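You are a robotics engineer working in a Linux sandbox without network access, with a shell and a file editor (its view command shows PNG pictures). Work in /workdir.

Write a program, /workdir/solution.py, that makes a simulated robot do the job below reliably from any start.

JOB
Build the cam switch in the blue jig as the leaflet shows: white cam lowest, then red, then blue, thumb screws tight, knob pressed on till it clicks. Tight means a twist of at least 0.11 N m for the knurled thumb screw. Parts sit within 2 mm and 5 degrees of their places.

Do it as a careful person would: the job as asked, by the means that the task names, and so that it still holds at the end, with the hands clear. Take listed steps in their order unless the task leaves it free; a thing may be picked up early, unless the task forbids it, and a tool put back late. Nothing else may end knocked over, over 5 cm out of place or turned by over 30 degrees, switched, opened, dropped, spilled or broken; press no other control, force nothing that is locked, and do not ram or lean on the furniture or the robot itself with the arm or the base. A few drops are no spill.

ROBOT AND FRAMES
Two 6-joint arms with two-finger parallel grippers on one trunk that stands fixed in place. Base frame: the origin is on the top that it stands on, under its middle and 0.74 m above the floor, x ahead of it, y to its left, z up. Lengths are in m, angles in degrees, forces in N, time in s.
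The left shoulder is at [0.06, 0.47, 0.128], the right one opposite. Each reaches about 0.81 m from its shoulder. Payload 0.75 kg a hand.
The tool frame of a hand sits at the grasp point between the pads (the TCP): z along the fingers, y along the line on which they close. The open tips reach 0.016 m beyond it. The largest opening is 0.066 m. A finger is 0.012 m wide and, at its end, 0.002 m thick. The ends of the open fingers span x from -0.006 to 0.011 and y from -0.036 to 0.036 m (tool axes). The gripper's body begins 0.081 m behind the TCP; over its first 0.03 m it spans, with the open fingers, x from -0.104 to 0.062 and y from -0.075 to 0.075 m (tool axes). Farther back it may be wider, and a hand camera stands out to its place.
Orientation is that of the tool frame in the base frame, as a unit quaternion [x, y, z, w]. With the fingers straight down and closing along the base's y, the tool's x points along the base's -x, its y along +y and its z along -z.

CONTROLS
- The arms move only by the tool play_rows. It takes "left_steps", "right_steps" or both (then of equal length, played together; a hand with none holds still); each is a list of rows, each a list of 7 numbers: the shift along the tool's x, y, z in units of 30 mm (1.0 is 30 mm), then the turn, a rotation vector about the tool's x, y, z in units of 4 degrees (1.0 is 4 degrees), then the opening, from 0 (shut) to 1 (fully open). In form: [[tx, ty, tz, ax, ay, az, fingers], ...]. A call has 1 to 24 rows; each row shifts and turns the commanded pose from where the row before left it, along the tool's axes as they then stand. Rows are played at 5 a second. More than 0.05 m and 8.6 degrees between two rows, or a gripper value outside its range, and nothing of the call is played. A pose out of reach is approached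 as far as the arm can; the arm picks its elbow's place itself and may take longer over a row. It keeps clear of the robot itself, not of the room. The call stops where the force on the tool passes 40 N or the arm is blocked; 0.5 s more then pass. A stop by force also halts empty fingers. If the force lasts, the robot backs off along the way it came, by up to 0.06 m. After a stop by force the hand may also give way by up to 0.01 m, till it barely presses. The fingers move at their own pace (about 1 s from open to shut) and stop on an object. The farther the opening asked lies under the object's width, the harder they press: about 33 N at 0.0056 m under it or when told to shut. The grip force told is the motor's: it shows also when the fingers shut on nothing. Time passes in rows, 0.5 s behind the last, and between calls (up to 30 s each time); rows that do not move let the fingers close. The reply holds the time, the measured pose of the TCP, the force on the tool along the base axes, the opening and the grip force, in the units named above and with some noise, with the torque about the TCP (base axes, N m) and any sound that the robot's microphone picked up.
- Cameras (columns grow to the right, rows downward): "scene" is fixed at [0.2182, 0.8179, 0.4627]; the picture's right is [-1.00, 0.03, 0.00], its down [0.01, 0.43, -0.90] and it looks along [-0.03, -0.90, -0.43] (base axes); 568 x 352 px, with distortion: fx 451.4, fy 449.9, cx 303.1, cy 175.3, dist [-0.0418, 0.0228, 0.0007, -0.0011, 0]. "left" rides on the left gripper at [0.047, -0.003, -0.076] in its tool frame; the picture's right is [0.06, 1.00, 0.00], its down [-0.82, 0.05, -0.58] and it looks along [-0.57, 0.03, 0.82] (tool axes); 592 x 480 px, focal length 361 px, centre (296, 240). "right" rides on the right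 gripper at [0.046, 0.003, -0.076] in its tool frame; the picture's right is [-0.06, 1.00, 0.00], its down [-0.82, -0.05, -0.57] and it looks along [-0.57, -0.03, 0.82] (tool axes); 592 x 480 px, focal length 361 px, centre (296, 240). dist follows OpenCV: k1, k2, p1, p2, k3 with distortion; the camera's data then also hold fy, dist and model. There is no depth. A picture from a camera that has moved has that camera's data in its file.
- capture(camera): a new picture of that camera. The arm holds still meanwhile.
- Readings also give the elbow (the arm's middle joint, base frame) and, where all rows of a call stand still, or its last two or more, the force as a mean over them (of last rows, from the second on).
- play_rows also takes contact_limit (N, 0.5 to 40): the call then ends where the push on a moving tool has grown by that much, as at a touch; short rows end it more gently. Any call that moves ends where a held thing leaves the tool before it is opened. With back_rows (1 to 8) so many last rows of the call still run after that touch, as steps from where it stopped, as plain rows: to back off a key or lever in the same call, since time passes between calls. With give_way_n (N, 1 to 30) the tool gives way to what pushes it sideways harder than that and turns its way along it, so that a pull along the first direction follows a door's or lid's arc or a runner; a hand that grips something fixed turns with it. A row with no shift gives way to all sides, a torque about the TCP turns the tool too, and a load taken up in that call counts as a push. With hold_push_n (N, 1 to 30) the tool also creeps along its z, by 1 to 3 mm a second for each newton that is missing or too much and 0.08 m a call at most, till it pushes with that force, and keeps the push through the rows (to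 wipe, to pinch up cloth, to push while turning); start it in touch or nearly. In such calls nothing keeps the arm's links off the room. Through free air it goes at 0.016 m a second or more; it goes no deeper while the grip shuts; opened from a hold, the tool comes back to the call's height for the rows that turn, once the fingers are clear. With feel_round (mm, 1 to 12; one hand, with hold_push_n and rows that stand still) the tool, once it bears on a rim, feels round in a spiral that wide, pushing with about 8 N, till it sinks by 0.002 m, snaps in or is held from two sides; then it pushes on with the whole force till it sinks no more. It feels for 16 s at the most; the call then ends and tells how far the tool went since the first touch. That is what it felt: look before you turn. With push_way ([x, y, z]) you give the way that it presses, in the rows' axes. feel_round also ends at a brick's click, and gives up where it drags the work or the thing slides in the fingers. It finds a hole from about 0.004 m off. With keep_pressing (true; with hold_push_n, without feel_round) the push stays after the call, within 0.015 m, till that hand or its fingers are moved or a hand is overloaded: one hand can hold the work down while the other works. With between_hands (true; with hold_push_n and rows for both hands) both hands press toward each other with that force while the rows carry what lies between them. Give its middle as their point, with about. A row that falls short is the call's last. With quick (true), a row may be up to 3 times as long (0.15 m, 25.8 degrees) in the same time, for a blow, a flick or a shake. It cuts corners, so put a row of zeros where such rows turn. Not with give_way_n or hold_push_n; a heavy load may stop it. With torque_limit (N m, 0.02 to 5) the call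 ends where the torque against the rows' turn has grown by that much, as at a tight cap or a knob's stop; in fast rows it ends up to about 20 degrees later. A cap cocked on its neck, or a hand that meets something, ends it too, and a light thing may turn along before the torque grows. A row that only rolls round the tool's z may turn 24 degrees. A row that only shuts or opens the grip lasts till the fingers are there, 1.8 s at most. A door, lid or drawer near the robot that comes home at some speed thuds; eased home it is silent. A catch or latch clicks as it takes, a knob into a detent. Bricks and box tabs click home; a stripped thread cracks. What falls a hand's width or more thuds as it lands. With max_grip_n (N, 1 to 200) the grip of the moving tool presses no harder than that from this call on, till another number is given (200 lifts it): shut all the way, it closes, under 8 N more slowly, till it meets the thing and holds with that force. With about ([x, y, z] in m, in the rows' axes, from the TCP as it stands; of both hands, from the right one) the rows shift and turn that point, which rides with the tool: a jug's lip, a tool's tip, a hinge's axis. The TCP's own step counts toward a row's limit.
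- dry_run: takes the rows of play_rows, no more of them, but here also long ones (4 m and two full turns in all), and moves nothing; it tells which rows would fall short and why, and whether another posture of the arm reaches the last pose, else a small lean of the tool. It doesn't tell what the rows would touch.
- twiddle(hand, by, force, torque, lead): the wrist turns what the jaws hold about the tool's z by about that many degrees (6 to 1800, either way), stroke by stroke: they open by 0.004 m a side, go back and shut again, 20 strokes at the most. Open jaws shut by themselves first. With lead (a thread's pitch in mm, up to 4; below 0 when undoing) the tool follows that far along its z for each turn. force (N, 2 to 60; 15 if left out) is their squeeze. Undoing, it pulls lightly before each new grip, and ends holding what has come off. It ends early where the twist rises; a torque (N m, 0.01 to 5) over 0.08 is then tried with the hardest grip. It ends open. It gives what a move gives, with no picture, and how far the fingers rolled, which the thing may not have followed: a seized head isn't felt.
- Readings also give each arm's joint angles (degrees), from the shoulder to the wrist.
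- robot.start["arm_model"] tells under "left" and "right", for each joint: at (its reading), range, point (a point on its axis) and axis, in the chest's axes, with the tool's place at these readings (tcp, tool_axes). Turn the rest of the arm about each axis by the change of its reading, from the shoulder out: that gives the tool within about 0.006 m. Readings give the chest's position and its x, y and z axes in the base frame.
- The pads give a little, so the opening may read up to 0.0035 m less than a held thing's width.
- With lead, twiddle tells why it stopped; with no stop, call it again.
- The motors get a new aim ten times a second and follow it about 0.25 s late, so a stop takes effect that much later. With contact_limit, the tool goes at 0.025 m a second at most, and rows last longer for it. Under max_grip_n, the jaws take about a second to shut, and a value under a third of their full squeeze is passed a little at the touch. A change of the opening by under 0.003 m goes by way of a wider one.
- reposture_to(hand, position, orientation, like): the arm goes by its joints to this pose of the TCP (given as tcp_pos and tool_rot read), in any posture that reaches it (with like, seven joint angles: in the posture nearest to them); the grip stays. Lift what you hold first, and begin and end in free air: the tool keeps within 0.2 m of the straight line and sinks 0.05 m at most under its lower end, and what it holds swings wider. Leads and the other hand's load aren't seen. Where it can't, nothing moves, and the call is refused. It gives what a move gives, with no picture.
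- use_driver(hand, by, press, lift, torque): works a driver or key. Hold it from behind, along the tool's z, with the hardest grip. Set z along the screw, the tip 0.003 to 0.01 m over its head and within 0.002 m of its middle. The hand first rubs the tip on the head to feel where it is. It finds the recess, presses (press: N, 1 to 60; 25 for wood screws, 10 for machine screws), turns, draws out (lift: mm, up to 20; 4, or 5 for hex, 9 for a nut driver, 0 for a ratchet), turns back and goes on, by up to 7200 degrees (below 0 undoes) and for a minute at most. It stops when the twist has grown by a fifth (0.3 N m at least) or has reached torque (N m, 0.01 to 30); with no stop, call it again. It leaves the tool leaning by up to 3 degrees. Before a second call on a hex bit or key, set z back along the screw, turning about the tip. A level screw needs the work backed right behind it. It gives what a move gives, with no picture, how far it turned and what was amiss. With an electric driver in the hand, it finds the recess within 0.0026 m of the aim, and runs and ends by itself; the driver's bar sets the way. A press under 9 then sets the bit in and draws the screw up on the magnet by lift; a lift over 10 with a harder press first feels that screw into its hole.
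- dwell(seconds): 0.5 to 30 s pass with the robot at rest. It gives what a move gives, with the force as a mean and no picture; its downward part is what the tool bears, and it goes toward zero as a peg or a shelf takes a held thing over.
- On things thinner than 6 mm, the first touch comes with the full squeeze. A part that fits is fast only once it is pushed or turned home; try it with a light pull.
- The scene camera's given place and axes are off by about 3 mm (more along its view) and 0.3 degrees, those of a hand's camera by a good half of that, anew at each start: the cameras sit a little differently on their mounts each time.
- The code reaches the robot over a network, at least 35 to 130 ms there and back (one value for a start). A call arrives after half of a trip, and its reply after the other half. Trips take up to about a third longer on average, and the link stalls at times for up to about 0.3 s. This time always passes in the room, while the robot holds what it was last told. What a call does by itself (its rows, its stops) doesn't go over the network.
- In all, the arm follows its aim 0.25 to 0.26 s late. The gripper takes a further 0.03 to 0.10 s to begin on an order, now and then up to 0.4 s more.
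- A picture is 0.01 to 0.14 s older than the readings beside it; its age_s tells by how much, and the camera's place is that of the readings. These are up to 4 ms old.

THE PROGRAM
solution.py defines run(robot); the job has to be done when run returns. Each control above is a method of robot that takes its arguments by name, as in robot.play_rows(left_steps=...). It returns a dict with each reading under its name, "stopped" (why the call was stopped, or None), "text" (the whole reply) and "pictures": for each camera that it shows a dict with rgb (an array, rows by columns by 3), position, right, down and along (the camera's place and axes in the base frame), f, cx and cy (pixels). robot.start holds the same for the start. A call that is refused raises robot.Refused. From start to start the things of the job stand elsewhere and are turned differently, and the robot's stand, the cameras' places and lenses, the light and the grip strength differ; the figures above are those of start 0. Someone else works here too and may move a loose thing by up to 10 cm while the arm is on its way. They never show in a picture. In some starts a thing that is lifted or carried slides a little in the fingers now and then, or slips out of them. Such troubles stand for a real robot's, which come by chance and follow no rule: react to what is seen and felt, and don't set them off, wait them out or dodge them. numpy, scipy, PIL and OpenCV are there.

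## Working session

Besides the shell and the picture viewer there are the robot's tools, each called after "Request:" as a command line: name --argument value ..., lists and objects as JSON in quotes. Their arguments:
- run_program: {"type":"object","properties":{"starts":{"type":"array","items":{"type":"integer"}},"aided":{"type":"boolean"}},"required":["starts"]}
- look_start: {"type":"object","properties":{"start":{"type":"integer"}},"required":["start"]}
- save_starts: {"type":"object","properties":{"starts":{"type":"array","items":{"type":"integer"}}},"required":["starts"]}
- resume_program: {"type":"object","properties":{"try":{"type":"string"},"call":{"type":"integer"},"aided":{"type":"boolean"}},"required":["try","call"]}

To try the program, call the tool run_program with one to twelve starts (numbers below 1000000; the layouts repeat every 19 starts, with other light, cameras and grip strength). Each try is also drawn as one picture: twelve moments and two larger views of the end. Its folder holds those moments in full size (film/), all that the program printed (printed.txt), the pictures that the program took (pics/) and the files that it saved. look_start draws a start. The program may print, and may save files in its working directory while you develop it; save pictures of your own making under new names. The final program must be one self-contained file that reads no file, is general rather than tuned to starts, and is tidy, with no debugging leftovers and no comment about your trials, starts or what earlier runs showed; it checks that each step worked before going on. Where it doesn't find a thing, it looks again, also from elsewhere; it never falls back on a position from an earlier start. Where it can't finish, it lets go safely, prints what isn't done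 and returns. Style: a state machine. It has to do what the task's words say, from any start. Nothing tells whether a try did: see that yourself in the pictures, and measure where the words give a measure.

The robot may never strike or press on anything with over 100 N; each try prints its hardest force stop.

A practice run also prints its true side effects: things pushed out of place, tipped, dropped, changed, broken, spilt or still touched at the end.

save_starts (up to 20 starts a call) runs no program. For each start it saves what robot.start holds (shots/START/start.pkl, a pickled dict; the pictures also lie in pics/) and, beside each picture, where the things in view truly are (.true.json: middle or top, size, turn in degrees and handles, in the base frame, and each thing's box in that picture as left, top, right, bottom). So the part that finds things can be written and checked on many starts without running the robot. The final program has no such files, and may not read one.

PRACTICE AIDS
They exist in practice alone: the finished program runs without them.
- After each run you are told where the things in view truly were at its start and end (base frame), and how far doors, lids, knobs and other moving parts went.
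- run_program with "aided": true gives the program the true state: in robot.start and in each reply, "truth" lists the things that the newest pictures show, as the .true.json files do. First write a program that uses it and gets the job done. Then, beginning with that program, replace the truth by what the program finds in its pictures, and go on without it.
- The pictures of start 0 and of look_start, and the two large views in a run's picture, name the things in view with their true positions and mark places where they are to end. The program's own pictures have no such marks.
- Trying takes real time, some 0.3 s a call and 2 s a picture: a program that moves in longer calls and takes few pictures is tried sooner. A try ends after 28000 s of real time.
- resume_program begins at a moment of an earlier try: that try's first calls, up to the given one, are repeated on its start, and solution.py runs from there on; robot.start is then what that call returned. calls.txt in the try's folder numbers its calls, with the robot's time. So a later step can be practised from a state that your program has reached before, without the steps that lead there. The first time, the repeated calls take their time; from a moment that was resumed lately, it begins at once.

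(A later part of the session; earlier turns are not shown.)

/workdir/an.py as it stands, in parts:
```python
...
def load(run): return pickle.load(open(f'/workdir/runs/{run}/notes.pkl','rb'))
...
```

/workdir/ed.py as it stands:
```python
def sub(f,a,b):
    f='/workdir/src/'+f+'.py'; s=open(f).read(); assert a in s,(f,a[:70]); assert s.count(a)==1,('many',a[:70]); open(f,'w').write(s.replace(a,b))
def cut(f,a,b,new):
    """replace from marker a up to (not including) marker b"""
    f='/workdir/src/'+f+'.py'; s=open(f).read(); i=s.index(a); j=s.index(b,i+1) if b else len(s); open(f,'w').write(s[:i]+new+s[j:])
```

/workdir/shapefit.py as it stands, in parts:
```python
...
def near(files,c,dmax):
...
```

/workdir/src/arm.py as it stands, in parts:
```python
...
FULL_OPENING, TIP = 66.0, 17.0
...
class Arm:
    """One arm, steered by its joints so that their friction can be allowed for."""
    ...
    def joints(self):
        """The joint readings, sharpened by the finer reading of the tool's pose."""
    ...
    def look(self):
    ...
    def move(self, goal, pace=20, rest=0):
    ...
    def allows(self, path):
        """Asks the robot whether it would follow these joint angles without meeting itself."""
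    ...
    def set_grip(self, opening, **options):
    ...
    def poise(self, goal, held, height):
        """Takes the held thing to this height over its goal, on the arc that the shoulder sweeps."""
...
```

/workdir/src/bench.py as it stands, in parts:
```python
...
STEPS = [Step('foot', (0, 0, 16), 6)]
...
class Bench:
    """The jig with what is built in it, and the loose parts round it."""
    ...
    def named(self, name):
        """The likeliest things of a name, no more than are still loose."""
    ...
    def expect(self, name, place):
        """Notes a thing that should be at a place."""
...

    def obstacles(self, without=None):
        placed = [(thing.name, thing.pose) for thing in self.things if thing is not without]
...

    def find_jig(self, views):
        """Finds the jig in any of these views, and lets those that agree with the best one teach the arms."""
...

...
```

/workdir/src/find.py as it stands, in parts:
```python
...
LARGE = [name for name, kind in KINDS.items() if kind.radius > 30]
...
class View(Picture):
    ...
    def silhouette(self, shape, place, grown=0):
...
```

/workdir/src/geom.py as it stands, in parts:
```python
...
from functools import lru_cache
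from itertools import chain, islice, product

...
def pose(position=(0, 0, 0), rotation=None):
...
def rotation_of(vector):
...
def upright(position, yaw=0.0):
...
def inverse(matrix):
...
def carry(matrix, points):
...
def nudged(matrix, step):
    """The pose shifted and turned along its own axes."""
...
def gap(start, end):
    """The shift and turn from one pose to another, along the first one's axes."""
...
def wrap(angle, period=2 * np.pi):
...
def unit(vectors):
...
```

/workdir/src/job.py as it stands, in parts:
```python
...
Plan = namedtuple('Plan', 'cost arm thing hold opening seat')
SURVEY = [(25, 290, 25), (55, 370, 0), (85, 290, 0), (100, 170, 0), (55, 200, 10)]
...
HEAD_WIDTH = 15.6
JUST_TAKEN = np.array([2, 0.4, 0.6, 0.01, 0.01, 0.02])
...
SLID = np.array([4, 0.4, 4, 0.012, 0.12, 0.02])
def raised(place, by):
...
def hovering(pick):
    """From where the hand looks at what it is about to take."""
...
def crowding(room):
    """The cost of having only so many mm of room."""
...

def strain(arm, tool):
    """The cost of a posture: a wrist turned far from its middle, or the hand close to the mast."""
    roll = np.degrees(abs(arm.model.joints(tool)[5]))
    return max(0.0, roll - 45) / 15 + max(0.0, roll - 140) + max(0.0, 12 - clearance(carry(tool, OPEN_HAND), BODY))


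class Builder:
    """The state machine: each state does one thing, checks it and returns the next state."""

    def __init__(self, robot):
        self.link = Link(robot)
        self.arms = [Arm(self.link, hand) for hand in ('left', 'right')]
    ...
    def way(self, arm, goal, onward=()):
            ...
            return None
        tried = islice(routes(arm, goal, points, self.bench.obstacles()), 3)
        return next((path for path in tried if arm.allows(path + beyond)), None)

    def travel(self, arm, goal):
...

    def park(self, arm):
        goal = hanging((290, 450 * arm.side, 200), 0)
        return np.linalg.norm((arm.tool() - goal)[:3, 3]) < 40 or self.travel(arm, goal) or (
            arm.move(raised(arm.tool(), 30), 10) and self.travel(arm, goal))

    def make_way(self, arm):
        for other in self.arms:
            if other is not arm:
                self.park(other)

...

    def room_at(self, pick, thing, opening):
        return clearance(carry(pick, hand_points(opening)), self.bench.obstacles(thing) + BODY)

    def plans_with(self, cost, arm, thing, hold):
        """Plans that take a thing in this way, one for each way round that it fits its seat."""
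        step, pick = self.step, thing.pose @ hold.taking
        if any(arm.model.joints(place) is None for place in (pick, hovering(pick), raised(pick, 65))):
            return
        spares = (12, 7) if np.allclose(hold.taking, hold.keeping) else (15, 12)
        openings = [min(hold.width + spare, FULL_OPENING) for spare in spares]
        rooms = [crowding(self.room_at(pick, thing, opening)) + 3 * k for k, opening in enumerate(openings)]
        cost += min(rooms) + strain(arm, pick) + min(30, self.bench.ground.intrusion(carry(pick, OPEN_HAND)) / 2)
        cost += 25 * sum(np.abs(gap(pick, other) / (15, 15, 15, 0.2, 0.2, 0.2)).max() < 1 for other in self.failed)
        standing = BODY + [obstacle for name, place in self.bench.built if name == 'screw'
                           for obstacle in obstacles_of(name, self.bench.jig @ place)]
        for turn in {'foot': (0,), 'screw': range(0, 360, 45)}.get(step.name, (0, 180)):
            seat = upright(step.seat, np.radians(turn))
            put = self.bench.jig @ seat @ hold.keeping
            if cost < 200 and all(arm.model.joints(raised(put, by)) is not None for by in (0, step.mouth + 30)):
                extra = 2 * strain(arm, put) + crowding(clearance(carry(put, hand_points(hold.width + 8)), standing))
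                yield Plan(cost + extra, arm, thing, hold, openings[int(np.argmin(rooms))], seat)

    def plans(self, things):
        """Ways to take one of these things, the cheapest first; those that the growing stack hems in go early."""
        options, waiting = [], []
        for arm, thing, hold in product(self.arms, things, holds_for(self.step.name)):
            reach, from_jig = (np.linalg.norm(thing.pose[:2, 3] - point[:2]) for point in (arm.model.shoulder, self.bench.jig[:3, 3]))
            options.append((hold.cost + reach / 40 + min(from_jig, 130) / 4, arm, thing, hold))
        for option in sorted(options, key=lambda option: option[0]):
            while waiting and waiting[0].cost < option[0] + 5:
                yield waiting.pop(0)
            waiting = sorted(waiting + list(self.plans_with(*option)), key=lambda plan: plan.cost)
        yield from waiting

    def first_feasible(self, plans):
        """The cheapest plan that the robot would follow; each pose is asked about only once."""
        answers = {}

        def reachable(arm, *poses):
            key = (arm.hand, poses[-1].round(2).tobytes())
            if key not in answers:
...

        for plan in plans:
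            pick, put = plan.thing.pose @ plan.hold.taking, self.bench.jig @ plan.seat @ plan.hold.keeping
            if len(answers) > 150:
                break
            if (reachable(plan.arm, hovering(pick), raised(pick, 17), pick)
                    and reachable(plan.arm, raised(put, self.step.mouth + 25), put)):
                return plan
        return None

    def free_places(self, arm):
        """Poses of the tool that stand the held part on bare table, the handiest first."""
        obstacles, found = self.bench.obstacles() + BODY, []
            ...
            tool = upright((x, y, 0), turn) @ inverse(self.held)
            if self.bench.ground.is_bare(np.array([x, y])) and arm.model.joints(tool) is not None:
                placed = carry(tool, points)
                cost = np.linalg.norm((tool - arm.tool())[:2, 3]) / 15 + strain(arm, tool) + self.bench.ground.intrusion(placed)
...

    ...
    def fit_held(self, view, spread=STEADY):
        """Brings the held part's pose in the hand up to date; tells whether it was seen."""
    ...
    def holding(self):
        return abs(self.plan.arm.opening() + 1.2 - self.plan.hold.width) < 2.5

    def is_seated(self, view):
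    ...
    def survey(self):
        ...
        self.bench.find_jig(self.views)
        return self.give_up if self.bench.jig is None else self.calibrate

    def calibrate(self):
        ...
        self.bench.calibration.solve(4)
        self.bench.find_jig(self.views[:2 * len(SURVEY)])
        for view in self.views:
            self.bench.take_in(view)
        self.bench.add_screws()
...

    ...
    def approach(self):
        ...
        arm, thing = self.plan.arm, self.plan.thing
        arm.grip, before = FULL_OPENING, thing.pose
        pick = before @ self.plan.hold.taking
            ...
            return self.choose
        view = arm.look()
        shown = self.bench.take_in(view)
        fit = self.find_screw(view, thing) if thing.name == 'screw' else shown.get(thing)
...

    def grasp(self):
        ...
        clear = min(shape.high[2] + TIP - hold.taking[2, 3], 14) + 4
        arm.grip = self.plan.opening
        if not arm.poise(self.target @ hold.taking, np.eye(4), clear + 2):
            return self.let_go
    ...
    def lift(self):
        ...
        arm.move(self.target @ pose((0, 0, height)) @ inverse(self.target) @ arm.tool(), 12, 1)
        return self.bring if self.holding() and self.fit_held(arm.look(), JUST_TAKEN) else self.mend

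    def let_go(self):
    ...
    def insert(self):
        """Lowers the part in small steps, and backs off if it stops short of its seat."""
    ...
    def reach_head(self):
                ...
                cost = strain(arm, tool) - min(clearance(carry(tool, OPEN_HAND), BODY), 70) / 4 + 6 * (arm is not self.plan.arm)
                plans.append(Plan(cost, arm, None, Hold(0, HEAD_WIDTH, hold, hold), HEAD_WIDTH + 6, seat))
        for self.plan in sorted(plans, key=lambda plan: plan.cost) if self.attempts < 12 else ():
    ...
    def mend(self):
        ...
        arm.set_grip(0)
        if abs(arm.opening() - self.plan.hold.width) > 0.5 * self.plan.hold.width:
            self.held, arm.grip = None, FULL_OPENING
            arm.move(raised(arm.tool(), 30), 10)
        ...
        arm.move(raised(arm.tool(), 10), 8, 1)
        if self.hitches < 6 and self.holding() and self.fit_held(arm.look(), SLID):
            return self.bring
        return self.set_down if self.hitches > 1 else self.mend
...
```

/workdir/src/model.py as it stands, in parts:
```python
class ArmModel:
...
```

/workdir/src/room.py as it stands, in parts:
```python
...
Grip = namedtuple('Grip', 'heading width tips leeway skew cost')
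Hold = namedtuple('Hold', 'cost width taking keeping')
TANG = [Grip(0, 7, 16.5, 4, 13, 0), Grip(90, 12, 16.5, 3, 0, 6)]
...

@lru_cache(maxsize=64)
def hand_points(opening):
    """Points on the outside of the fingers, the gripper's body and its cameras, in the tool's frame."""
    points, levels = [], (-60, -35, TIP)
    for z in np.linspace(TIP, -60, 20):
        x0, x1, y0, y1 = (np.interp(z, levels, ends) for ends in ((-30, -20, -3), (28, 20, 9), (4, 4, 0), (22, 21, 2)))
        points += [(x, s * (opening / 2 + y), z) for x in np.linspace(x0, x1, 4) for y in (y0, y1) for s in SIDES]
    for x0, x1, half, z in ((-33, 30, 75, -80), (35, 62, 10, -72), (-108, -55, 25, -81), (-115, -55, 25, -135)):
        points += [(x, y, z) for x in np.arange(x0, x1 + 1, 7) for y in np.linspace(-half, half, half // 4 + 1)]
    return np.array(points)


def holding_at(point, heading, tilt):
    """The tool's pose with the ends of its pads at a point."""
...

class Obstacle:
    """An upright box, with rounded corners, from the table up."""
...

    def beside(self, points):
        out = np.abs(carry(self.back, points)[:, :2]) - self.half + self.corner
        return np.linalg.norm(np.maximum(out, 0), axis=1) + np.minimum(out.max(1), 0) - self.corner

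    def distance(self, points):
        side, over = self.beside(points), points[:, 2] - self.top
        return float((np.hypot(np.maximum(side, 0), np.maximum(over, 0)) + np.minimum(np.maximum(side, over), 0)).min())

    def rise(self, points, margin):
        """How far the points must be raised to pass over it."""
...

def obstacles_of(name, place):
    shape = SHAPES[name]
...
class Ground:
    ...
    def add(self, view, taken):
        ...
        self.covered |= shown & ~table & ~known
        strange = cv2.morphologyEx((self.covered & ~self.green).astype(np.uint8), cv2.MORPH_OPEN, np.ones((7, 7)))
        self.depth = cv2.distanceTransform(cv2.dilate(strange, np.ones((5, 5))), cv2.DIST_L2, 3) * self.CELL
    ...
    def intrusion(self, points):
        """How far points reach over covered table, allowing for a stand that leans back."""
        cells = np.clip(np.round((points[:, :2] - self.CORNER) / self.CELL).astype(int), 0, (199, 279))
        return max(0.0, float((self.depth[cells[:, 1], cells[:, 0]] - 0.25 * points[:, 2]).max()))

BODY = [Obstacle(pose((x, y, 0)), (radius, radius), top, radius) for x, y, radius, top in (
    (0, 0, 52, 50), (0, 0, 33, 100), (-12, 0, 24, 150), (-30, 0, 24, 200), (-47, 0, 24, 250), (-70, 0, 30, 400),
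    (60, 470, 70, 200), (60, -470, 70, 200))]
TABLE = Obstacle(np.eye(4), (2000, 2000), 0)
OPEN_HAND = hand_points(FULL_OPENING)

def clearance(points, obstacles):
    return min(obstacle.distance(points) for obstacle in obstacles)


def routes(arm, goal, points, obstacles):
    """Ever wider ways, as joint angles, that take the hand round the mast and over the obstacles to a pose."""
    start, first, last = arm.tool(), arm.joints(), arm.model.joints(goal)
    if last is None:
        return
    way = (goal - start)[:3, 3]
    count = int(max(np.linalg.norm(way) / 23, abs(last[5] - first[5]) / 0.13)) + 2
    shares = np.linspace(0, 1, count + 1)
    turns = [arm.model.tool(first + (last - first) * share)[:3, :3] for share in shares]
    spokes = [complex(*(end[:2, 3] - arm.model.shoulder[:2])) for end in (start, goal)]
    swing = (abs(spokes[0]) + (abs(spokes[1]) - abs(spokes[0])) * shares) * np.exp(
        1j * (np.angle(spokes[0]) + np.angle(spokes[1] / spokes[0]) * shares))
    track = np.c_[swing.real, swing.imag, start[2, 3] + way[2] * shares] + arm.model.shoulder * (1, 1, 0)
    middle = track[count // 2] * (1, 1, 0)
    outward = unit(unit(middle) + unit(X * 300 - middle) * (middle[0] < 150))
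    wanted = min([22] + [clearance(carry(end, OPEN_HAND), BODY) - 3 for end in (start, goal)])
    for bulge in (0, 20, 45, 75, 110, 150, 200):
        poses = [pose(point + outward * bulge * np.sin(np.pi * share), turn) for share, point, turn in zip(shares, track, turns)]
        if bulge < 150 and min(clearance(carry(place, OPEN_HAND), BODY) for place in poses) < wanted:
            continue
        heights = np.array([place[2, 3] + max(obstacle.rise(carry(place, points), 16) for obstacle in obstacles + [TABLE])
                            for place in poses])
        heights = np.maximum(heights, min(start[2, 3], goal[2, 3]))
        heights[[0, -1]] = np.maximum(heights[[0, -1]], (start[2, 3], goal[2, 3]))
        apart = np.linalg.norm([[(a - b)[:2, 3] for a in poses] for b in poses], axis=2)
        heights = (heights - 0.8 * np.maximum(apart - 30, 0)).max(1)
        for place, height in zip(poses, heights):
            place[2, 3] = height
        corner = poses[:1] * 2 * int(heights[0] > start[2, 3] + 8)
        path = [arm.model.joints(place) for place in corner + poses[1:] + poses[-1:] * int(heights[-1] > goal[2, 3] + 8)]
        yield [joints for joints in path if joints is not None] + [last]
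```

```bash
cd /workdir && export OMP_NUM_THREADS=1; python - <<'E'
from ed import *
cut('room','@lru_cache(maxsize=64)','def holding_at','''@lru_cache(maxsize=64)
def hand_points(opening):
    """Points on the outside of the fingers, the gripper's body and its cameras, in the tool's frame."""
    points, levels = [], (-60, -35, TIP)
    for z in np.linspace(TIP, -76, 20):
        x0, x1, y0, y1 = (np.interp(z, levels, ends) for ends in ((-30, -20, -3), (28, 20, 9), (4, 4, 0), (24, 22, 2)))
        points += [(x, s * (opening / 2 + y), z) for x in np.linspace(x0, x1, 4) for y in (y0, y1) for s in SIDES]
    for x0, x1, half, z in ((-25, 24, 76, -81), (30, 62, 10, -75), (-109, -60, 22, -93), (-109, -60, 22, -137)):
        points += [(x, y, z) for x in np.linspace(x0, x1, 6) for y in np.linspace(-half, half, half // 5 + 1)]
    return np.array(points)


''')
sub('room','''def obstacles_of(name, place):''','''class Pole:
    """The mast's pole, which leans back."""
    FOOT, AXIS, RADIUS = np.array([32.5, 0, 0]), unit(np.array([-0.35, 0, 1])), 19

    def distance(self, points):
        return float(np.linalg.norm(np.cross(points - self.FOOT, self.AXIS), axis=1).min() - self.RADIUS)


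def obstacles_of(name, place):''')
cut('room','BODY = [','TABLE = ','''BODY = [Pole()] + [Obstacle(pose((x, y, 0)), (radius, radius), top, radius) for x, y, radius, top in (
    (0, 0, 52, 52), (0, 0, 31, 98), (60, 470, 70, 200), (60, -470, 70, 200))]
''')
E
cat > _a.py <<'E'
from an import *
D=pickle.load(open('exp/limit.pkl','rb')); print(len(OPEN_HAND),np.percentile([clearance(carry(d[6],OPEN_HAND),BODY) for d in D],[0,2,10,25,50,75,90,98,100]))
N,C=load('014_start9'); m=[n for n in N if n[3]=='map'][0]
jig=m[4]; H=[p for n,p,v in m[5] if n=='holder'][0]
def search(xy,yaw,H,tips=6,rolls=(0,)):
    obs=obstacles_of('holder',H)+[o for s in SIDES for o in obstacles_of('screw',H@pose((24*s,0,3)))]+obstacles_of('jig',jig)
    B=upright((*xy,0),np.radians(yaw)); out=[]; A=ArmModel(1)
    for gh,w,sk,lee in ((0,24,(-15,0,15),(-3.5,0,3.5)),(90,10,(-35,-25,-12,0,12,25,35),(-9,0,9))):
      for flip,s,off,t,r in product((0,180),sk,lee,range(-45,31,5),rolls):
        h=gh+flip; pt=carry(upright((0,0,0),np.radians(h)),(-off,0,pad_height(tips,t)))
        T=B@pose(pt)@pose((0,0,0),rotation_of(Z*np.radians(h+s))@rotation_of(X*np.radians(r))@rotation_of(-Z*np.radians(h+s)))@pose(-pt)@holding_at(pt,h+s,t)
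        c=clearance(carry(T,OPEN_HAND),BODY)
        if c<-3: continue
        q=A.joints(T)
        if q is None: continue
        op=w+7+(24 if w==10 else 10)*abs(np.sin(np.radians(s)))*0.5
        out.append((c,clearance(carry(T,hand_points(op)),obs),w,wrap(yaw+h+s,360),s,off,t,r,np.degrees(q[5])))
    out=np.array(out); out=out[np.argsort(-np.minimum(out[:,0],out[:,1]))]
    for o in out[:7]: print(o.round(0))
for xy,yaw in (((23,67),118),((44,63),82),((45,82),109)):
  for rolls in ((0,),(-20,-10,10,20)):
    print(xy,yaw,'body room w heading skew off tilt rolllean q5'); search(xy,yaw,H,6,rolls)
E
time python _a.py
```

```text
494 [-8.2 -6.3 -3.1 -1.2  0.9  2.5  3.9  7.6 47. ]
(23, 67) 118 body room w heading skew off tilt rolllean q5
[   8.    3.   10.   53.   25.    0.   10.    0. -140.]
[   5.    3.   10.   63.   35.   -9.    5.    0. -154.]
[   1.    8.   10.   53.   25.    0.    5.    0. -144.]
[   1.    3.   10.   63.   35.    0.    5.    0. -155.]
[   5.    1.   10.   40.   12.   -9.    5.    0. -129.]
[   1.    5.   10.   53.   25.    9.   15.    0. -135.]
[   4.    1.   10.   53.   25.   -9.    5.    0. -143.]
(23, 67) 118 body room w heading skew off tilt rolllean q5
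[   8.    5.   10. -117.   35.    0.  -15.  -20.   51.]
[   5.    5.   10.   53.   25.    0.   10.   10. -131.]
[   6.    4.   10.   63.   35.    0.   10.   20. -133.]
[  4.   4.  10.  28.   0.  -9.  20.  20. -99.]
[   6.    4.   10.   63.   35.    9.   15.   20. -130.]
[   5.    4.   10. -117.   35.   -9.  -20.   20.  -12.]
[   3.    4.   10.   40.   12.   -9.    0.  -10. -145.]
(44, 63) 82 body room w heading skew off tilt rolllean q5
[   4.    5.   24.   67.  -15.    0.    5.    0. -157.]
[   4.    6.   24.   67.  -15.    4.    5.    0. -157.]
[  10.    3.   10. -163.   25.    9.  -35.    0.  116.]
[  10.    3.   10. -163.   25.    9.  -45.    0.  127.]
[ 10.   3.  10.  17.  25.  -9.  30.   0. -69.]
[  10.    3.   10. -163.   25.    9.  -40.    0.  122.]
[   5.    3.   24.   67.  -15.   -4.    5.    0. -157.]
(44, 63) 82 body room w heading skew off tilt rolllean q5
[   7.    7.   24.   82.    0.   -4.    0.   20. -153.]
[  7.   6.  24. -98.   0.   4.  -5. -20.  30.]
[   6.    9.   24.   82.    0.   -4.    0.   10. -163.]
[  9.   6.  24. -98.   0.   4. -10. -20.  33.]
[   7.    6.   24.   82.    0.    0.    5.   20. -150.]
[   7.    6.   24. -113.  -15.    4.  -10.  -10.   38.]
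[  6.   5.  24. -98.   0.   0. -10. -20.  33.]
(45, 82) 109 body room w heading skew off tilt rolllean q5
[   0.   -0.   10.   54.   35.    9.    0.    0. -147.]
[  1.  -0.  24. -86. -15.   4.  10.   0.  -5.]
[ -2.  -0.  24. -86. -15.   0.  10.   0.  -5.]
[  -2.   -1.   10.   31.   12.    9.  -10.    0. -133.]
[  0.  -2.  10. 164. -35.   0. -45.   0. 138.]
[   0.   -3.   10.   44.   25.    9.    0.    0. -137.]
[  -2.   -3.   10.   31.   12.    0.  -20.    0. -138.]
(45, 82) 109 body room w heading skew off tilt rolllean q5
[  10.    8.   24.   94.  -15.    0.  -10.   20. -164.]
[   9.    7.   24.   94.  -15.   -4.  -15.   20. -166.]
[   7.   12.   24.   94.  -15.    4.  -10.   20. -164.]
[   7.   11.   24.   94.  -15.    0.  -15.   20. -166.]
[  8.   6.  24. -86. -15.   4.  10. -20.  15.]
[  9.   6.  24. -86. -15.   0.   5. -20.  17.]
[  6.   8.  24. -86. -15.   0.  10. -20.  15.]
real	0m16.638s
user	0m16.543s
sys	0m0.076s
```

```bash
cd /workdir && export OMP_NUM_THREADS=1; cat > _a.py <<'E'
from an import *
N,C=load('014_start9'); m=[n for n in N if n[3]=='map'][0]
jig=m[4]; H=[p for n,p,v in m[5] if n=='holder'][0]
obs=obstacles_of('holder',H)+[o for s in SIDES for o in obstacles_of('screw',H@pose((24*s,0,3)))]+obstacles_of('jig',jig)
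A=ArmModel(1)
for xy in ((23,67),(44,63),(45,82)):
  for r in (0,-12,12):
    line=''
    for h in range(-180,180,15):
        best=(-99,0)
        for t in range(-45,31,5):
            pt=np.array([*xy,pad_height(6,t)])
            T=pose(pt)@pose((0,0,0),rotation_of(Z*np.radians(h))@rotation_of(X*np.radians(r))@rotation_of(-Z*np.radians(h)))@pose(-pt)@holding_at(pt,h,t)
            if A.joints(T) is None: continue
            c=clearance(carry(T,OPEN_HAND),BODY)+clearance(carry(T,hand_points(24)),obs)
            c=min(clearance(carry(T,OPEN_HAND),BODY),clearance(carry(T,hand_points(24)),obs))
            best=max(best,(c,t))
        if best[0]>-1: line+=f' {h}:{best[0]:.0f}({best[1]})'
    print(xy,r,line)
E
time python _a.py
```

```text
(23, 67) 0  45:0(5) 60:1(5) 75:2(5)
(23, 67) -12  45:2(10) 60:0(0) 90:0(10) 105:0(15)
(23, 67) 12  45:-0(10) 60:3(10) 75:3(5) 90:1(0)
(44, 63) 0  -165:2(-30) 15:1(30) 60:4(5) 75:2(5)
(44, 63) -12  -165:1(-25) -150:2(-25) -135:-0(-20) -120:3(-10) -105:7(-10) 30:-1(-5) 45:0(0)
(44, 63) 12  15:1(15) 30:4(10) 45:1(5) 60:3(5) 75:7(5) 90:1(5)
(45, 82) 0  -90:-0(10) 75:-0(0)
(45, 82) -12  -180:-1(-40) -105:6(5) -90:-0(10)
(45, 82) 12  0:-1(30) 75:3(-5) 90:8(-10)
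real	0m9.851s
user	0m9.750s
sys	0m0.088s
```

```bash
cd /workdir && export OMP_NUM_THREADS=1; python - <<'E'
from ed import *
sub('room',"Hold = namedtuple('Hold', 'cost width taking keeping')","Hold = namedtuple('Hold', 'cost width span taking keeping makeshift')")
cut('room','def holding_at','class Obstacle','''def holding_at(point, heading, tilt, lean=0):
    """The tool's pose with the ends of its pads at a point."""
    tool = nudged(hanging(point, np.radians(heading)), [0, 0, 0, np.radians(lean), 0, 0])
    return nudged(tool, [0, 0, 0, 0, np.radians(tilt), 0]) @ pose((-PAD_MIDDLE, 0, 4 - TIP))


def pad_point(grip, heading, offset, tilt):
    """Where the pads' ends are when the fingertips reach down as far as the grip asks."""
    height = grip.tips + 4 * np.cos(np.radians(tilt)) + max(0.0, 6 * abs(np.sin(np.radians(tilt))) - 1.2)
    return carry(upright((0, 0, 0), np.radians(heading)), (-offset, 0, height))


def span_of(name, tool):
    """How wide a part is between the fingers."""
    x, y, z = carry(inverse(tool), SHAPES[name].points).T
    return 2 * np.abs(y[(z < TIP + 1) & (np.abs(x - PAD_MIDDLE) < 7 + 0.3 * (TIP - z))]).max(initial=0)


@lru_cache(maxsize=None)
def holds_for(name):
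    """Ways to hold a part. A skew one squares it as the fingers shut; a makeshift one only serves to move it."""
    holds = []
    for grip, flip in product(GRIPS[name], (0, 180)):
        heading, offsets = grip.heading + flip, sorted({0, grip.leeway, -grip.leeway})
        ways = [(offset, 0, 8 * bool(offset)) for offset in offsets]
        ways += [(0, side * grip.skew * share, 8 + 10 * share) for side in SIDES for share in (0.5, 1) if grip.skew * share > 10]
        for (offset, skew, cost), tilt in product(ways, (0, 8, -8, 15, -15, 30, -30, -45)[:7 if name in LARGE else 8]):
            point = pad_point(grip, heading, offset, tilt)
            holds.append(Hold(grip.cost + cost + abs(tilt) / 2, grip.width, grip.width + abs(skew) / 5,
                              holding_at(point, heading + skew, tilt), holding_at(point, heading, tilt), False))
        if grip.width < 30 and name != 'screw':
            for offset, skew, tilt, lean in product(offsets, range(-30, 31, 15), range(-42, 31, 7), (0, 8, -8, 15, -15)):
                tool = holding_at(pad_point(grip, heading, offset, tilt), heading + skew, tilt, lean)
                cost = 40 + 2 * bool(offset) + abs(skew) / 8 + abs(tilt) / 10 + abs(lean) / 4
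                holds.append(Hold(cost, grip.width, span_of(name, tool), tool, tool, True))
    return holds


''')
cut('room','    def beside(self, points):','    def rise','''    def beside(self, points):
        out = np.abs(carry(self.back, points)[..., :2]) - self.half + self.corner
        return np.linalg.norm(np.maximum(out, 0), axis=-1) + np.minimum(out.max(-1), 0) - self.corner

    def distance(self, points):
        side, over = self.beside(points), points[..., 2] - self.top
        return (np.hypot(np.maximum(side, 0), np.maximum(over, 0)) + np.minimum(np.maximum(side, over), 0)).min(-1)

''')
sub('room',"return float(np.linalg.norm(np.cross(points - self.FOOT, self.AXIS), axis=1).min() - self.RADIUS)","return np.linalg.norm(np.cross(points - self.FOOT, self.AXIS), axis=-1).min(-1) - self.RADIUS")
cut('room',"        cells = np.clip(np.round((points[:, :2]","BODY = ",'''        cells = np.clip(np.round((points[..., :2] - self.CORNER) / self.CELL).astype(int), 0, (199, 279))
        return (self.depth[cells[..., 1], cells[..., 0]] - 0.25 * points[..., 2]).max(-1, initial=0)


''')
sub('room',"cv2.MORPH_OPEN, np.ones((7, 7)))","cv2.MORPH_OPEN, np.ones((15, 15)))")
cut('room','def clearance(points','',"""def clearance(points, obstacles):
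    return np.min([obstacle.distance(points) for obstacle in obstacles], 0)


def detour(poses, ground, margin):
    \"\"\"The poses shifted sideways, so that on the way the hand keeps off the robot's body and the covered table.\"\"\"
    way = (poses[-1] - poses[0])[:3, 3] * (1, 1, 0)
    offsets = np.arange(-9, 10)
    shifts = np.outer(12 * offsets, np.cross(Z, unit(way)) if np.linalg.norm(way) > 30 else X)
    hands = np.array([carry(place, OPEN_HAND[::3]) for place in poses[1:]])[:, None] + shifts[:, None]
    costs = np.maximum(0, margin - clearance(hands, BODY)) + 2 * ground.intrusion(hands) + 0.1 * np.abs(offsets)
    total, links_back = np.where(offsets == 0, 0, np.inf), []
    for row in costs:
        options = total + 3 * (offsets[:, None] - offsets) ** 2
        links_back.append(options.argmin(1))
        total = options.min(1) + row
    chosen = [len(offsets) // 2]
    for link in links_back[::-1]:
        chosen.insert(0, link[chosen[0]])
    return [pose(shifts[k]) @ place for k, place in zip(chosen, poses)]


def routes(arm, goal, points, obstacles, ground):
    \"\"\"Ever wider ways, as joint angles, that take the hand round the mast and over the obstacles to a pose.\"\"\"
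    start, first, last = arm.tool(), arm.joints(), arm.model.joints(goal)
    if last is None:
        return
    way = (goal - start)[:3, 3]
    shares = np.linspace(0, 1, int(max(np.linalg.norm(way) / 23, abs(last[5] - first[5]) / 0.13)) + 3)
    turns = [arm.model.tool(first + (last - first) * share)[:3, :3] for share in shares]
    spokes = [complex(*(end[:2, 3] - arm.model.shoulder[:2])) for end in (start, goal)]
    swing = (abs(spokes[0]) + (abs(spokes[1]) - abs(spokes[0])) * shares) * np.exp(
        1j * (np.angle(spokes[0]) + np.angle(spokes[1] / spokes[0]) * shares))
    track = np.c_[swing.real, swing.imag, start[2, 3] + way[2] * shares] + arm.model.shoulder * (1, 1, 0)
    for margin in (22, 45, 80):
        poses = detour([pose(point, turn) for point, turn in zip(track, turns)], ground, margin)
        heights = np.array([place[2, 3] + max(obstacle.rise(carry(place, points), 16) for obstacle in obstacles + [TABLE])
                            for place in poses])
        heights = np.maximum(heights, min(start[2, 3], goal[2, 3]))
        heights[[0, -1]] = np.maximum(heights[[0, -1]], (start[2, 3], goal[2, 3]))
        apart = np.linalg.norm([[(a - b)[:2, 3] for a in poses] for b in poses], axis=2)
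        heights = (heights - 0.8 * np.maximum(apart - 30, 0)).max(1)
        for place, height in zip(poses, heights):
            place[2, 3] = height
        corner = poses[:1] * 2 * int(heights[0] > start[2, 3] + 8)
        path = [arm.model.joints(place) for place in corner + poses[1:] + poses[-1:] * int(heights[-1] > goal[2, 3] + 8)]
        yield [joints for joints in path if joints is not None] + [last]
""")
cut('job','def strain(arm, tool):','class Builder','''def strain(arm, tool):
    """The cost of a posture: a wrist turned far, or the hand close to the mast, truly or by its readings."""
    joints = arm.model.joints(tool)
    if joints is None:
        return np.inf
    told, roll = links(arm.model.shoulder, joints - arm.lags.mean(0))[0], np.degrees(abs(joints[5]))
    room = clearance(np.array([carry(place, OPEN_HAND) for place in (tool, told)]), BODY).min()
    return max(0.0, roll - 45) / 15 + max(0.0, roll - 150) + crowding(room - 2) if room > -2 else np.inf


''')
sub('job','''        tried = islice(routes(arm, goal, points, self.bench.obstacles()), 3)
        return next((path for path in tried if arm.allows(path + beyond)), None)
''','''        tried = routes(arm, goal, points, self.bench.obstacles(), self.bench.ground)
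        return next((path for path in tried if arm.allows(path + beyond)), None)
''')
cut('job','    def room_at(self','    def first_feasible','''    def room_at(self, pick, thing, opening):
        return clearance(carry(pick, hand_points(round(opening))), self.bench.obstacles(thing, pick) + [TABLE_TOP])

    def plans_with(self, cost, arm, thing, hold):
        """Plans that take a thing in this way, one for each way round that it fits its seat."""
        step, pick = self.step, thing.pose @ hold.taking
        cost += strain(arm, pick)
        if cost > 300 or any(arm.model.joints(place) is None for place in (hovering(pick), raised(pick, 65))):
            return
        openings = [min(hold.span + spare, FULL_OPENING) for spare in (12, 7)]
        rooms = [crowding(self.room_at(pick, thing, opening)) + 3 * k for k, opening in enumerate(openings)]
        opening = openings[int(np.argmin(rooms))]
        cost += min(rooms) + min(30, self.bench.ground.intrusion(carry(pick, OPEN_HAND)) / 2)
        cost += 25 * sum(np.abs(gap(pick, other) / (15, 15, 15, 0.2, 0.2, 0.2)).max() < 1 for other in self.failed)
        if min(rooms) > 100:
            return
        if hold.makeshift:
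            yield Plan(cost, arm, thing, hold, opening, None)
            return
        standing = [obstacle for name, place in self.bench.built if name == 'screw'
                    for obstacle in obstacles_of(name, self.bench.jig @ place)] + [TABLE]
        for turn in {'foot': (0,), 'screw': range(0, 360, 45)}.get(step.name, (0, 180)):
            seat = upright(step.seat, np.radians(turn))
            put = self.bench.jig @ seat @ hold.keeping
            extra = 2 * strain(arm, put) + crowding(clearance(carry(put, hand_points(hold.width + 8)), standing))
            if extra < 200 and arm.model.joints(raised(put, step.mouth + 30)) is not None:
                yield Plan(cost + extra, arm, thing, hold, opening, seat)

    def plans(self, things):
        """Ways to take one of these things, the cheapest first; those by the mast or the growing stack go early."""
        options, waiting = [], []
        for arm, thing in product(self.arms, things):
            reach, from_jig, from_mast = (np.linalg.norm(thing.pose[:2, 3] - point[:2])
                                          for point in (arm.model.shoulder, self.bench.jig[:3, 3], 0 * Z))
            cost = reach / 40 + min(from_jig, 130) / 4 + 2.5 * np.clip(from_mast - 95, 0, 25)
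            options += [(cost + hold.cost, arm, thing, hold) for hold in holds_for(self.step.name)]
        for option in sorted(options, key=lambda option: option[0]):
            while waiting and waiting[0].cost < option[0] + 5:
                yield waiting.pop(0)
            waiting = sorted(waiting + list(self.plans_with(*option)), key=lambda plan: plan.cost)
        yield from waiting

''')
cut('job','        for plan in plans:\n','    def free_places','''        for plan in plans:
            pick = plan.thing.pose @ plan.hold.taking
            if len(answers) > 100:
                break
            if reachable(plan.arm, hovering(pick), raised(pick, 17), pick):
                put = None if plan.hold.makeshift else self.bench.jig @ plan.seat @ plan.hold.keeping
                if put is None or reachable(plan.arm, raised(put, self.step.mouth + 25), put):
                    return plan
        return None

''')
sub('job',"""            if self.bench.ground.is_bare(np.array([x, y])) and arm.model.joints(tool) is not None:
""","""            if self.bench.ground.is_bare(np.array([x, y])) and math.hypot(x, y) > 130 and arm.model.joints(tool) is not None:
""")
sub('job',"""        return abs(self.plan.arm.opening() + 1.2 - self.plan.hold.width) < 2.5
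""","""        opening, hold = self.plan.arm.opening(), self.plan.hold
        return opening > 3 if hold.makeshift else abs(opening + 1.2 - hold.width) < 2.5
""")
sub('job',"""        return self.give_up if self.bench.jig is None else self.calibrate
""","""        if self.bench.jig is None:
            return self.give_up
        for view in self.views:
            self.bench.ground.add(view, view.silhouette(SHAPES['jig'], view.place(self.bench.jig), 12))
        return self.calibrate
""")
sub('job',"""        self.bench.find_jig(self.views[:2 * len(SURVEY)])
""","""        self.bench.find_jig(self.views[:2 * len(SURVEY)])
        self.bench.ground = Ground()
""")
cut('job',"        arm.grip, before = FULL_OPENING, thing.pose","        view = arm.look()\n        shown",'''        before, pick = thing.pose, thing.pose @ self.plan.hold.taking
        room = self.room_at(pick, thing, self.plan.opening)
        self.make_way(arm)
        for back, arm.grip in ((18, FULL_OPENING), (0, FULL_OPENING), (0, self.plan.opening))[thing.name not in LARGE:]:
            hover = hovering(pick) @ pose((back, 0, 0))
            if self.room_at(hover, thing, arm.grip) > (8 if arm.grip == FULL_OPENING else -2) and self.travel(arm, hover):
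                break
        else:
            self.failed.append(pick)
            return self.choose
''')
sub('job',"""        arm.grip = self.plan.opening
        if not arm.poise(self.target @ hold.taking""","""        if self.room_at(self.target @ hold.taking, self.plan.thing, arm.grip) < 8:
            arm.set_grip(self.plan.opening)
        arm.grip = self.plan.opening
        if not arm.poise(self.target @ hold.taking""")
sub('job',"""        return self.bring if self.holding() and self.fit_held(arm.look(), JUST_TAKEN) else self.mend
""","""        if self.holding() and self.plan.hold.makeshift:
            return self.set_down
        return self.bring if self.holding() and self.fit_held(arm.look(), JUST_TAKEN) else self.mend
""")
sub('job',"""        if abs(arm.opening() - self.plan.hold.width) > 0.5 * self.plan.hold.width:
""","""        if arm.opening() < 3:
""")
sub('job',"""        if self.hitches < 6 and self.holding() and self.fit_held(arm.look(), SLID):
""","""        if self.hitches < 6 and self.holding() and not self.plan.hold.makeshift and self.fit_held(arm.look(), SLID):
""")
sub('job',"Hold(0, HEAD_WIDTH, hold, hold)","Hold(0, HEAD_WIDTH, HEAD_WIDTH, hold, hold, False)")
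sub('job',"+ [TABLE_TOP])","+ [BELOW_TABLE])")
sub('room',"TABLE = Obstacle(np.eye(4), (2000, 2000), 0)","TABLE, BELOW_TABLE = (Obstacle(np.eye(4), (2000, 2000), top) for top in (0, -8))")
cut('bench','    def obstacles(self','    def find_jig','''    def obstacles(self, without=None, near=None):
        placed = [(thing.name, thing.pose) for thing in self.things if thing is not without]
        if self.jig is not None:
            placed += [('jig', self.jig)] + [(name, self.jig @ place) for name, place in self.built]
        return [obstacle for name, place in placed if near is None or math.dist(place[:2, 3], near[:2, 3]) < 220
                for obstacle in obstacles_of(name, place)]

''')
sub('geom',"from itertools import chain, islice, product","from itertools import chain, product")
E
cat > _a.py <<'E'
from an import *
import time
class A:
    def __init__(s,side): s.model=ArmModel(side); s.hand='left' if side>0 else 'right'; s.lags=np.array([Arm.SAG-Arm.STICK,Arm.SAG+Arm.STICK]); s.side=side
N,C=load('014_start9'); m=[n for n in N if n[3]=='map'][0]
E=[n for r in ('018_start0','018_start16','018_start3','018_start5') for n in [n for n in load(r)[0] if n[3]=='saved'][-1:]]
for xy,yaw in (((23,67),118),((44,63),82),((45,82),109)):
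  for e in E:
    b=Builder.__new__(Builder); b.arms=[A(1),A(-1)]; b.bench=Bench([a.model for a in b.arms]); b.failed=[]; b.bench.calibration.jig=m[4]
    b.arms[0].model.errors=e[4]['arms'][0][0]
    for n,p,v in m[5]:
        if n=='bridge' and p[0,3]<40: p=upright((*xy,0),np.radians(yaw))
        b.bench.expect(n,p)
    b.bench.built=[(x.name,upright(x.seat)) for x in STEPS[:2]]
    t=time.time(); p=next(b.plans(b.bench.named('bridge'))); T=p.thing.pose@p.hold.taking
    print(xy,round(time.time()-t,1),round(p.cost),p.thing.pose[:2,3].round(),p.hold.makeshift,round(p.hold.cost),p.hold.width,round(p.opening),'room',b.room_at(T,p.thing,p.opening).round(),'strain',round(strain(p.arm,T)),'true',clearance(carry(T,OPEN_HAND),BODY).round(),np.degrees(p.arm.model.joints(T)).round(),'hover',b.room_at(hovering(T),p.thing,p.opening).round())
E
time python _a.py
```

```text
(23, 67) 1.1 86 [23. 67.] False 26 10 28 room 3.0 strain 3 true 6.0 [92. 50. 50.  5. 86. 35.] hover 15.0
(23, 67) 0.6 86 [23. 67.] False 26 10 28 room 3.0 strain 3 true 6.0 [92. 50. 50.  5. 86. 35.] hover 15.0
(23, 67) 0.6 86 [23. 67.] False 26 10 28 room 3.0 strain 3 true 6.0 [92. 50. 50.  5. 86. 35.] hover 15.0
(23, 67) 0.6 86 [23. 67.] False 26 10 28 room 3.0 strain 3 true 6.0 [92. 50. 50.  5. 86. 35.] hover 15.0
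(44, 63) 2.8 88 [44. 63.] True 43 24 38 room 4.0 strain 3 true 7.0 [90. 49. 52.  3. 85. 23.] hover 10.0
(44, 63) 2.8 88 [44. 63.] True 43 24 38 room 4.0 strain 3 true 7.0 [90. 49. 52.  3. 85. 23.] hover 10.0
(44, 63) 2.8 88 [44. 63.] True 43 24 38 room 4.0 strain 3 true 7.0 [90. 49. 52.  3. 85. 23.] hover 10.0
(44, 63) 3.0 88 [44. 63.] True 43 24 38 room 4.0 strain 3 true 7.0 [90. 49. 52.  3. 85. 23.] hover 10.0
(45, 82) 7.8 93 [45. 82.] True 48 24 41 room 4.0 strain 0 true 18.0 [-86.  21. 105. -12.  61.  24.] hover 12.0
(45, 82) 7.6 93 [45. 82.] True 48 24 41 room 4.0 strain 0 true 18.0 [-84.  20. 106. -19.  59.  28.] hover 12.0
(45, 82) 10.4 93 [45. 82.] True 48 24 41 room 4.0 strain 0 true 18.0 [-84.  20. 106. -16.  60.  24.] hover 12.0
(45, 82) 8.2 93 [45. 82.] True 48 24 41 room 4.0 strain 0 true 18.0 [-84.  20. 106. -17.  60.  26.] hover 12.0
real	0m49.011s
user	0m48.883s
sys	0m0.084s
```

```bash
cd /workdir && export OMP_NUM_THREADS=1; python - <<'E'
from ed import *
sub('room',"TABLE, BELOW_TABLE = (Obstacle(np.eye(4), (2000, 2000), top) for top in (0, -8))","TABLE = Obstacle(np.eye(4), (2000, 2000), 0)")
sub('job'," + [BELOW_TABLE])",")")
sub('job',"self.bench.jig @ place)] + [TABLE]\n","self.bench.jig @ place)]\n")
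sub('room',"for obstacle in obstacles], 0)","for obstacle in obstacles], 0, initial=999)")
s=open('/workdir/src/room.py').read().replace('links_back','sources').replace("for link in sources[::-1]:\n        chosen.insert(0, link[chosen[0]])","for source in sources[::-1]:\n        chosen.insert(0, source[chosen[0]])"); open('/workdir/src/room.py','w').write(s)
E
cat > _a.py <<'E'
from an import *
import time
class A:
    def __init__(s,side): s.model=ArmModel(side); s.side=side
    def joints(s): return s.q
    def tool(s): return s.model.tool(s.q)
N,C=load('018_start12'); S=[n for n in N if n[3]=='saved'][0][4]; G=Ground(); g,c=[np.unpackbits(x).reshape(280,200)>0 for x in S['ground']]
st=cv2.morphologyEx((c&~g).astype(np.uint8),cv2.MORPH_OPEN,np.ones((15,15))); G.depth=cv2.distanceTransform(cv2.dilate(st,np.ones((5,5))),cv2.DIST_L2,3)*5
for side,a,b in ((-1,hanging((113,-4,130),1.0),hanging((290,-450,200),0)),(1,hanging((113,4,130),-1.0),hanging((290,450,200),0)),(1,hanging((-15,90,50),-2.0),hanging((190,0,90),-1.3)),(1,hanging((330,200,50),-1.0),hanging((190,0,90),-1.3)),(1,hanging((190,0,120),-1.3),hanging((190,0,90),-1.3))):
    arm=A(side); arm.q=arm.model.joints(a); t=time.time()
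    p=next(routes(arm,b,OPEN_HAND,[],G)); print(round(time.time()-t,2),' '.join('%d,%d,%d'%tuple(arm.model.tool(q)[:3,3]) for q in p[::2]))
E
python _a.py; python build.py 99
```

```text
0.08 138,-18,129 186,-50,129 226,-87,130 260,-127,129 287,-170,129 306,-214,129 319,-259,129 325,-302,129 324,-344,134 318,-383,165 306,-418,195 290,-450,200
0.09 138,18,129 186,50,129 226,87,130 260,127,129 287,170,129 295,219,129 297,267,130 291,315,129 302,352,145 318,383,165 306,418,195 290,450,200
0.04 14,111,50 55,111,50 81,70,50 110,32,50 146,8,78 189,0,89
0.05 304,195,49 299,153,49 290,111,50 266,77,49 239,44,60 207,14,90 190,0,89
0.02 190,0,120 190,0,120 190,0,89
1985 lines
```

```bash
cd /workdir && export OMP_NUM_THREADS=1; python - <<'E'
from ed import *
cut('job','    def park(self, arm):','    def make_way','''    def park(self, arm):
        goal = hanging((290, 450 * arm.side, 200), 0)
        for rise in (np.clip(175 - arm.tool()[2, 3], 5, 50), 30):
            if np.linalg.norm((arm.tool() - goal)[:3, 3]) > 40:
                arm.move(raised(arm.tool(), rise), 20)
                self.travel(arm, goal)

''')
E
python build.py 99
```

```text
1987 lines
```

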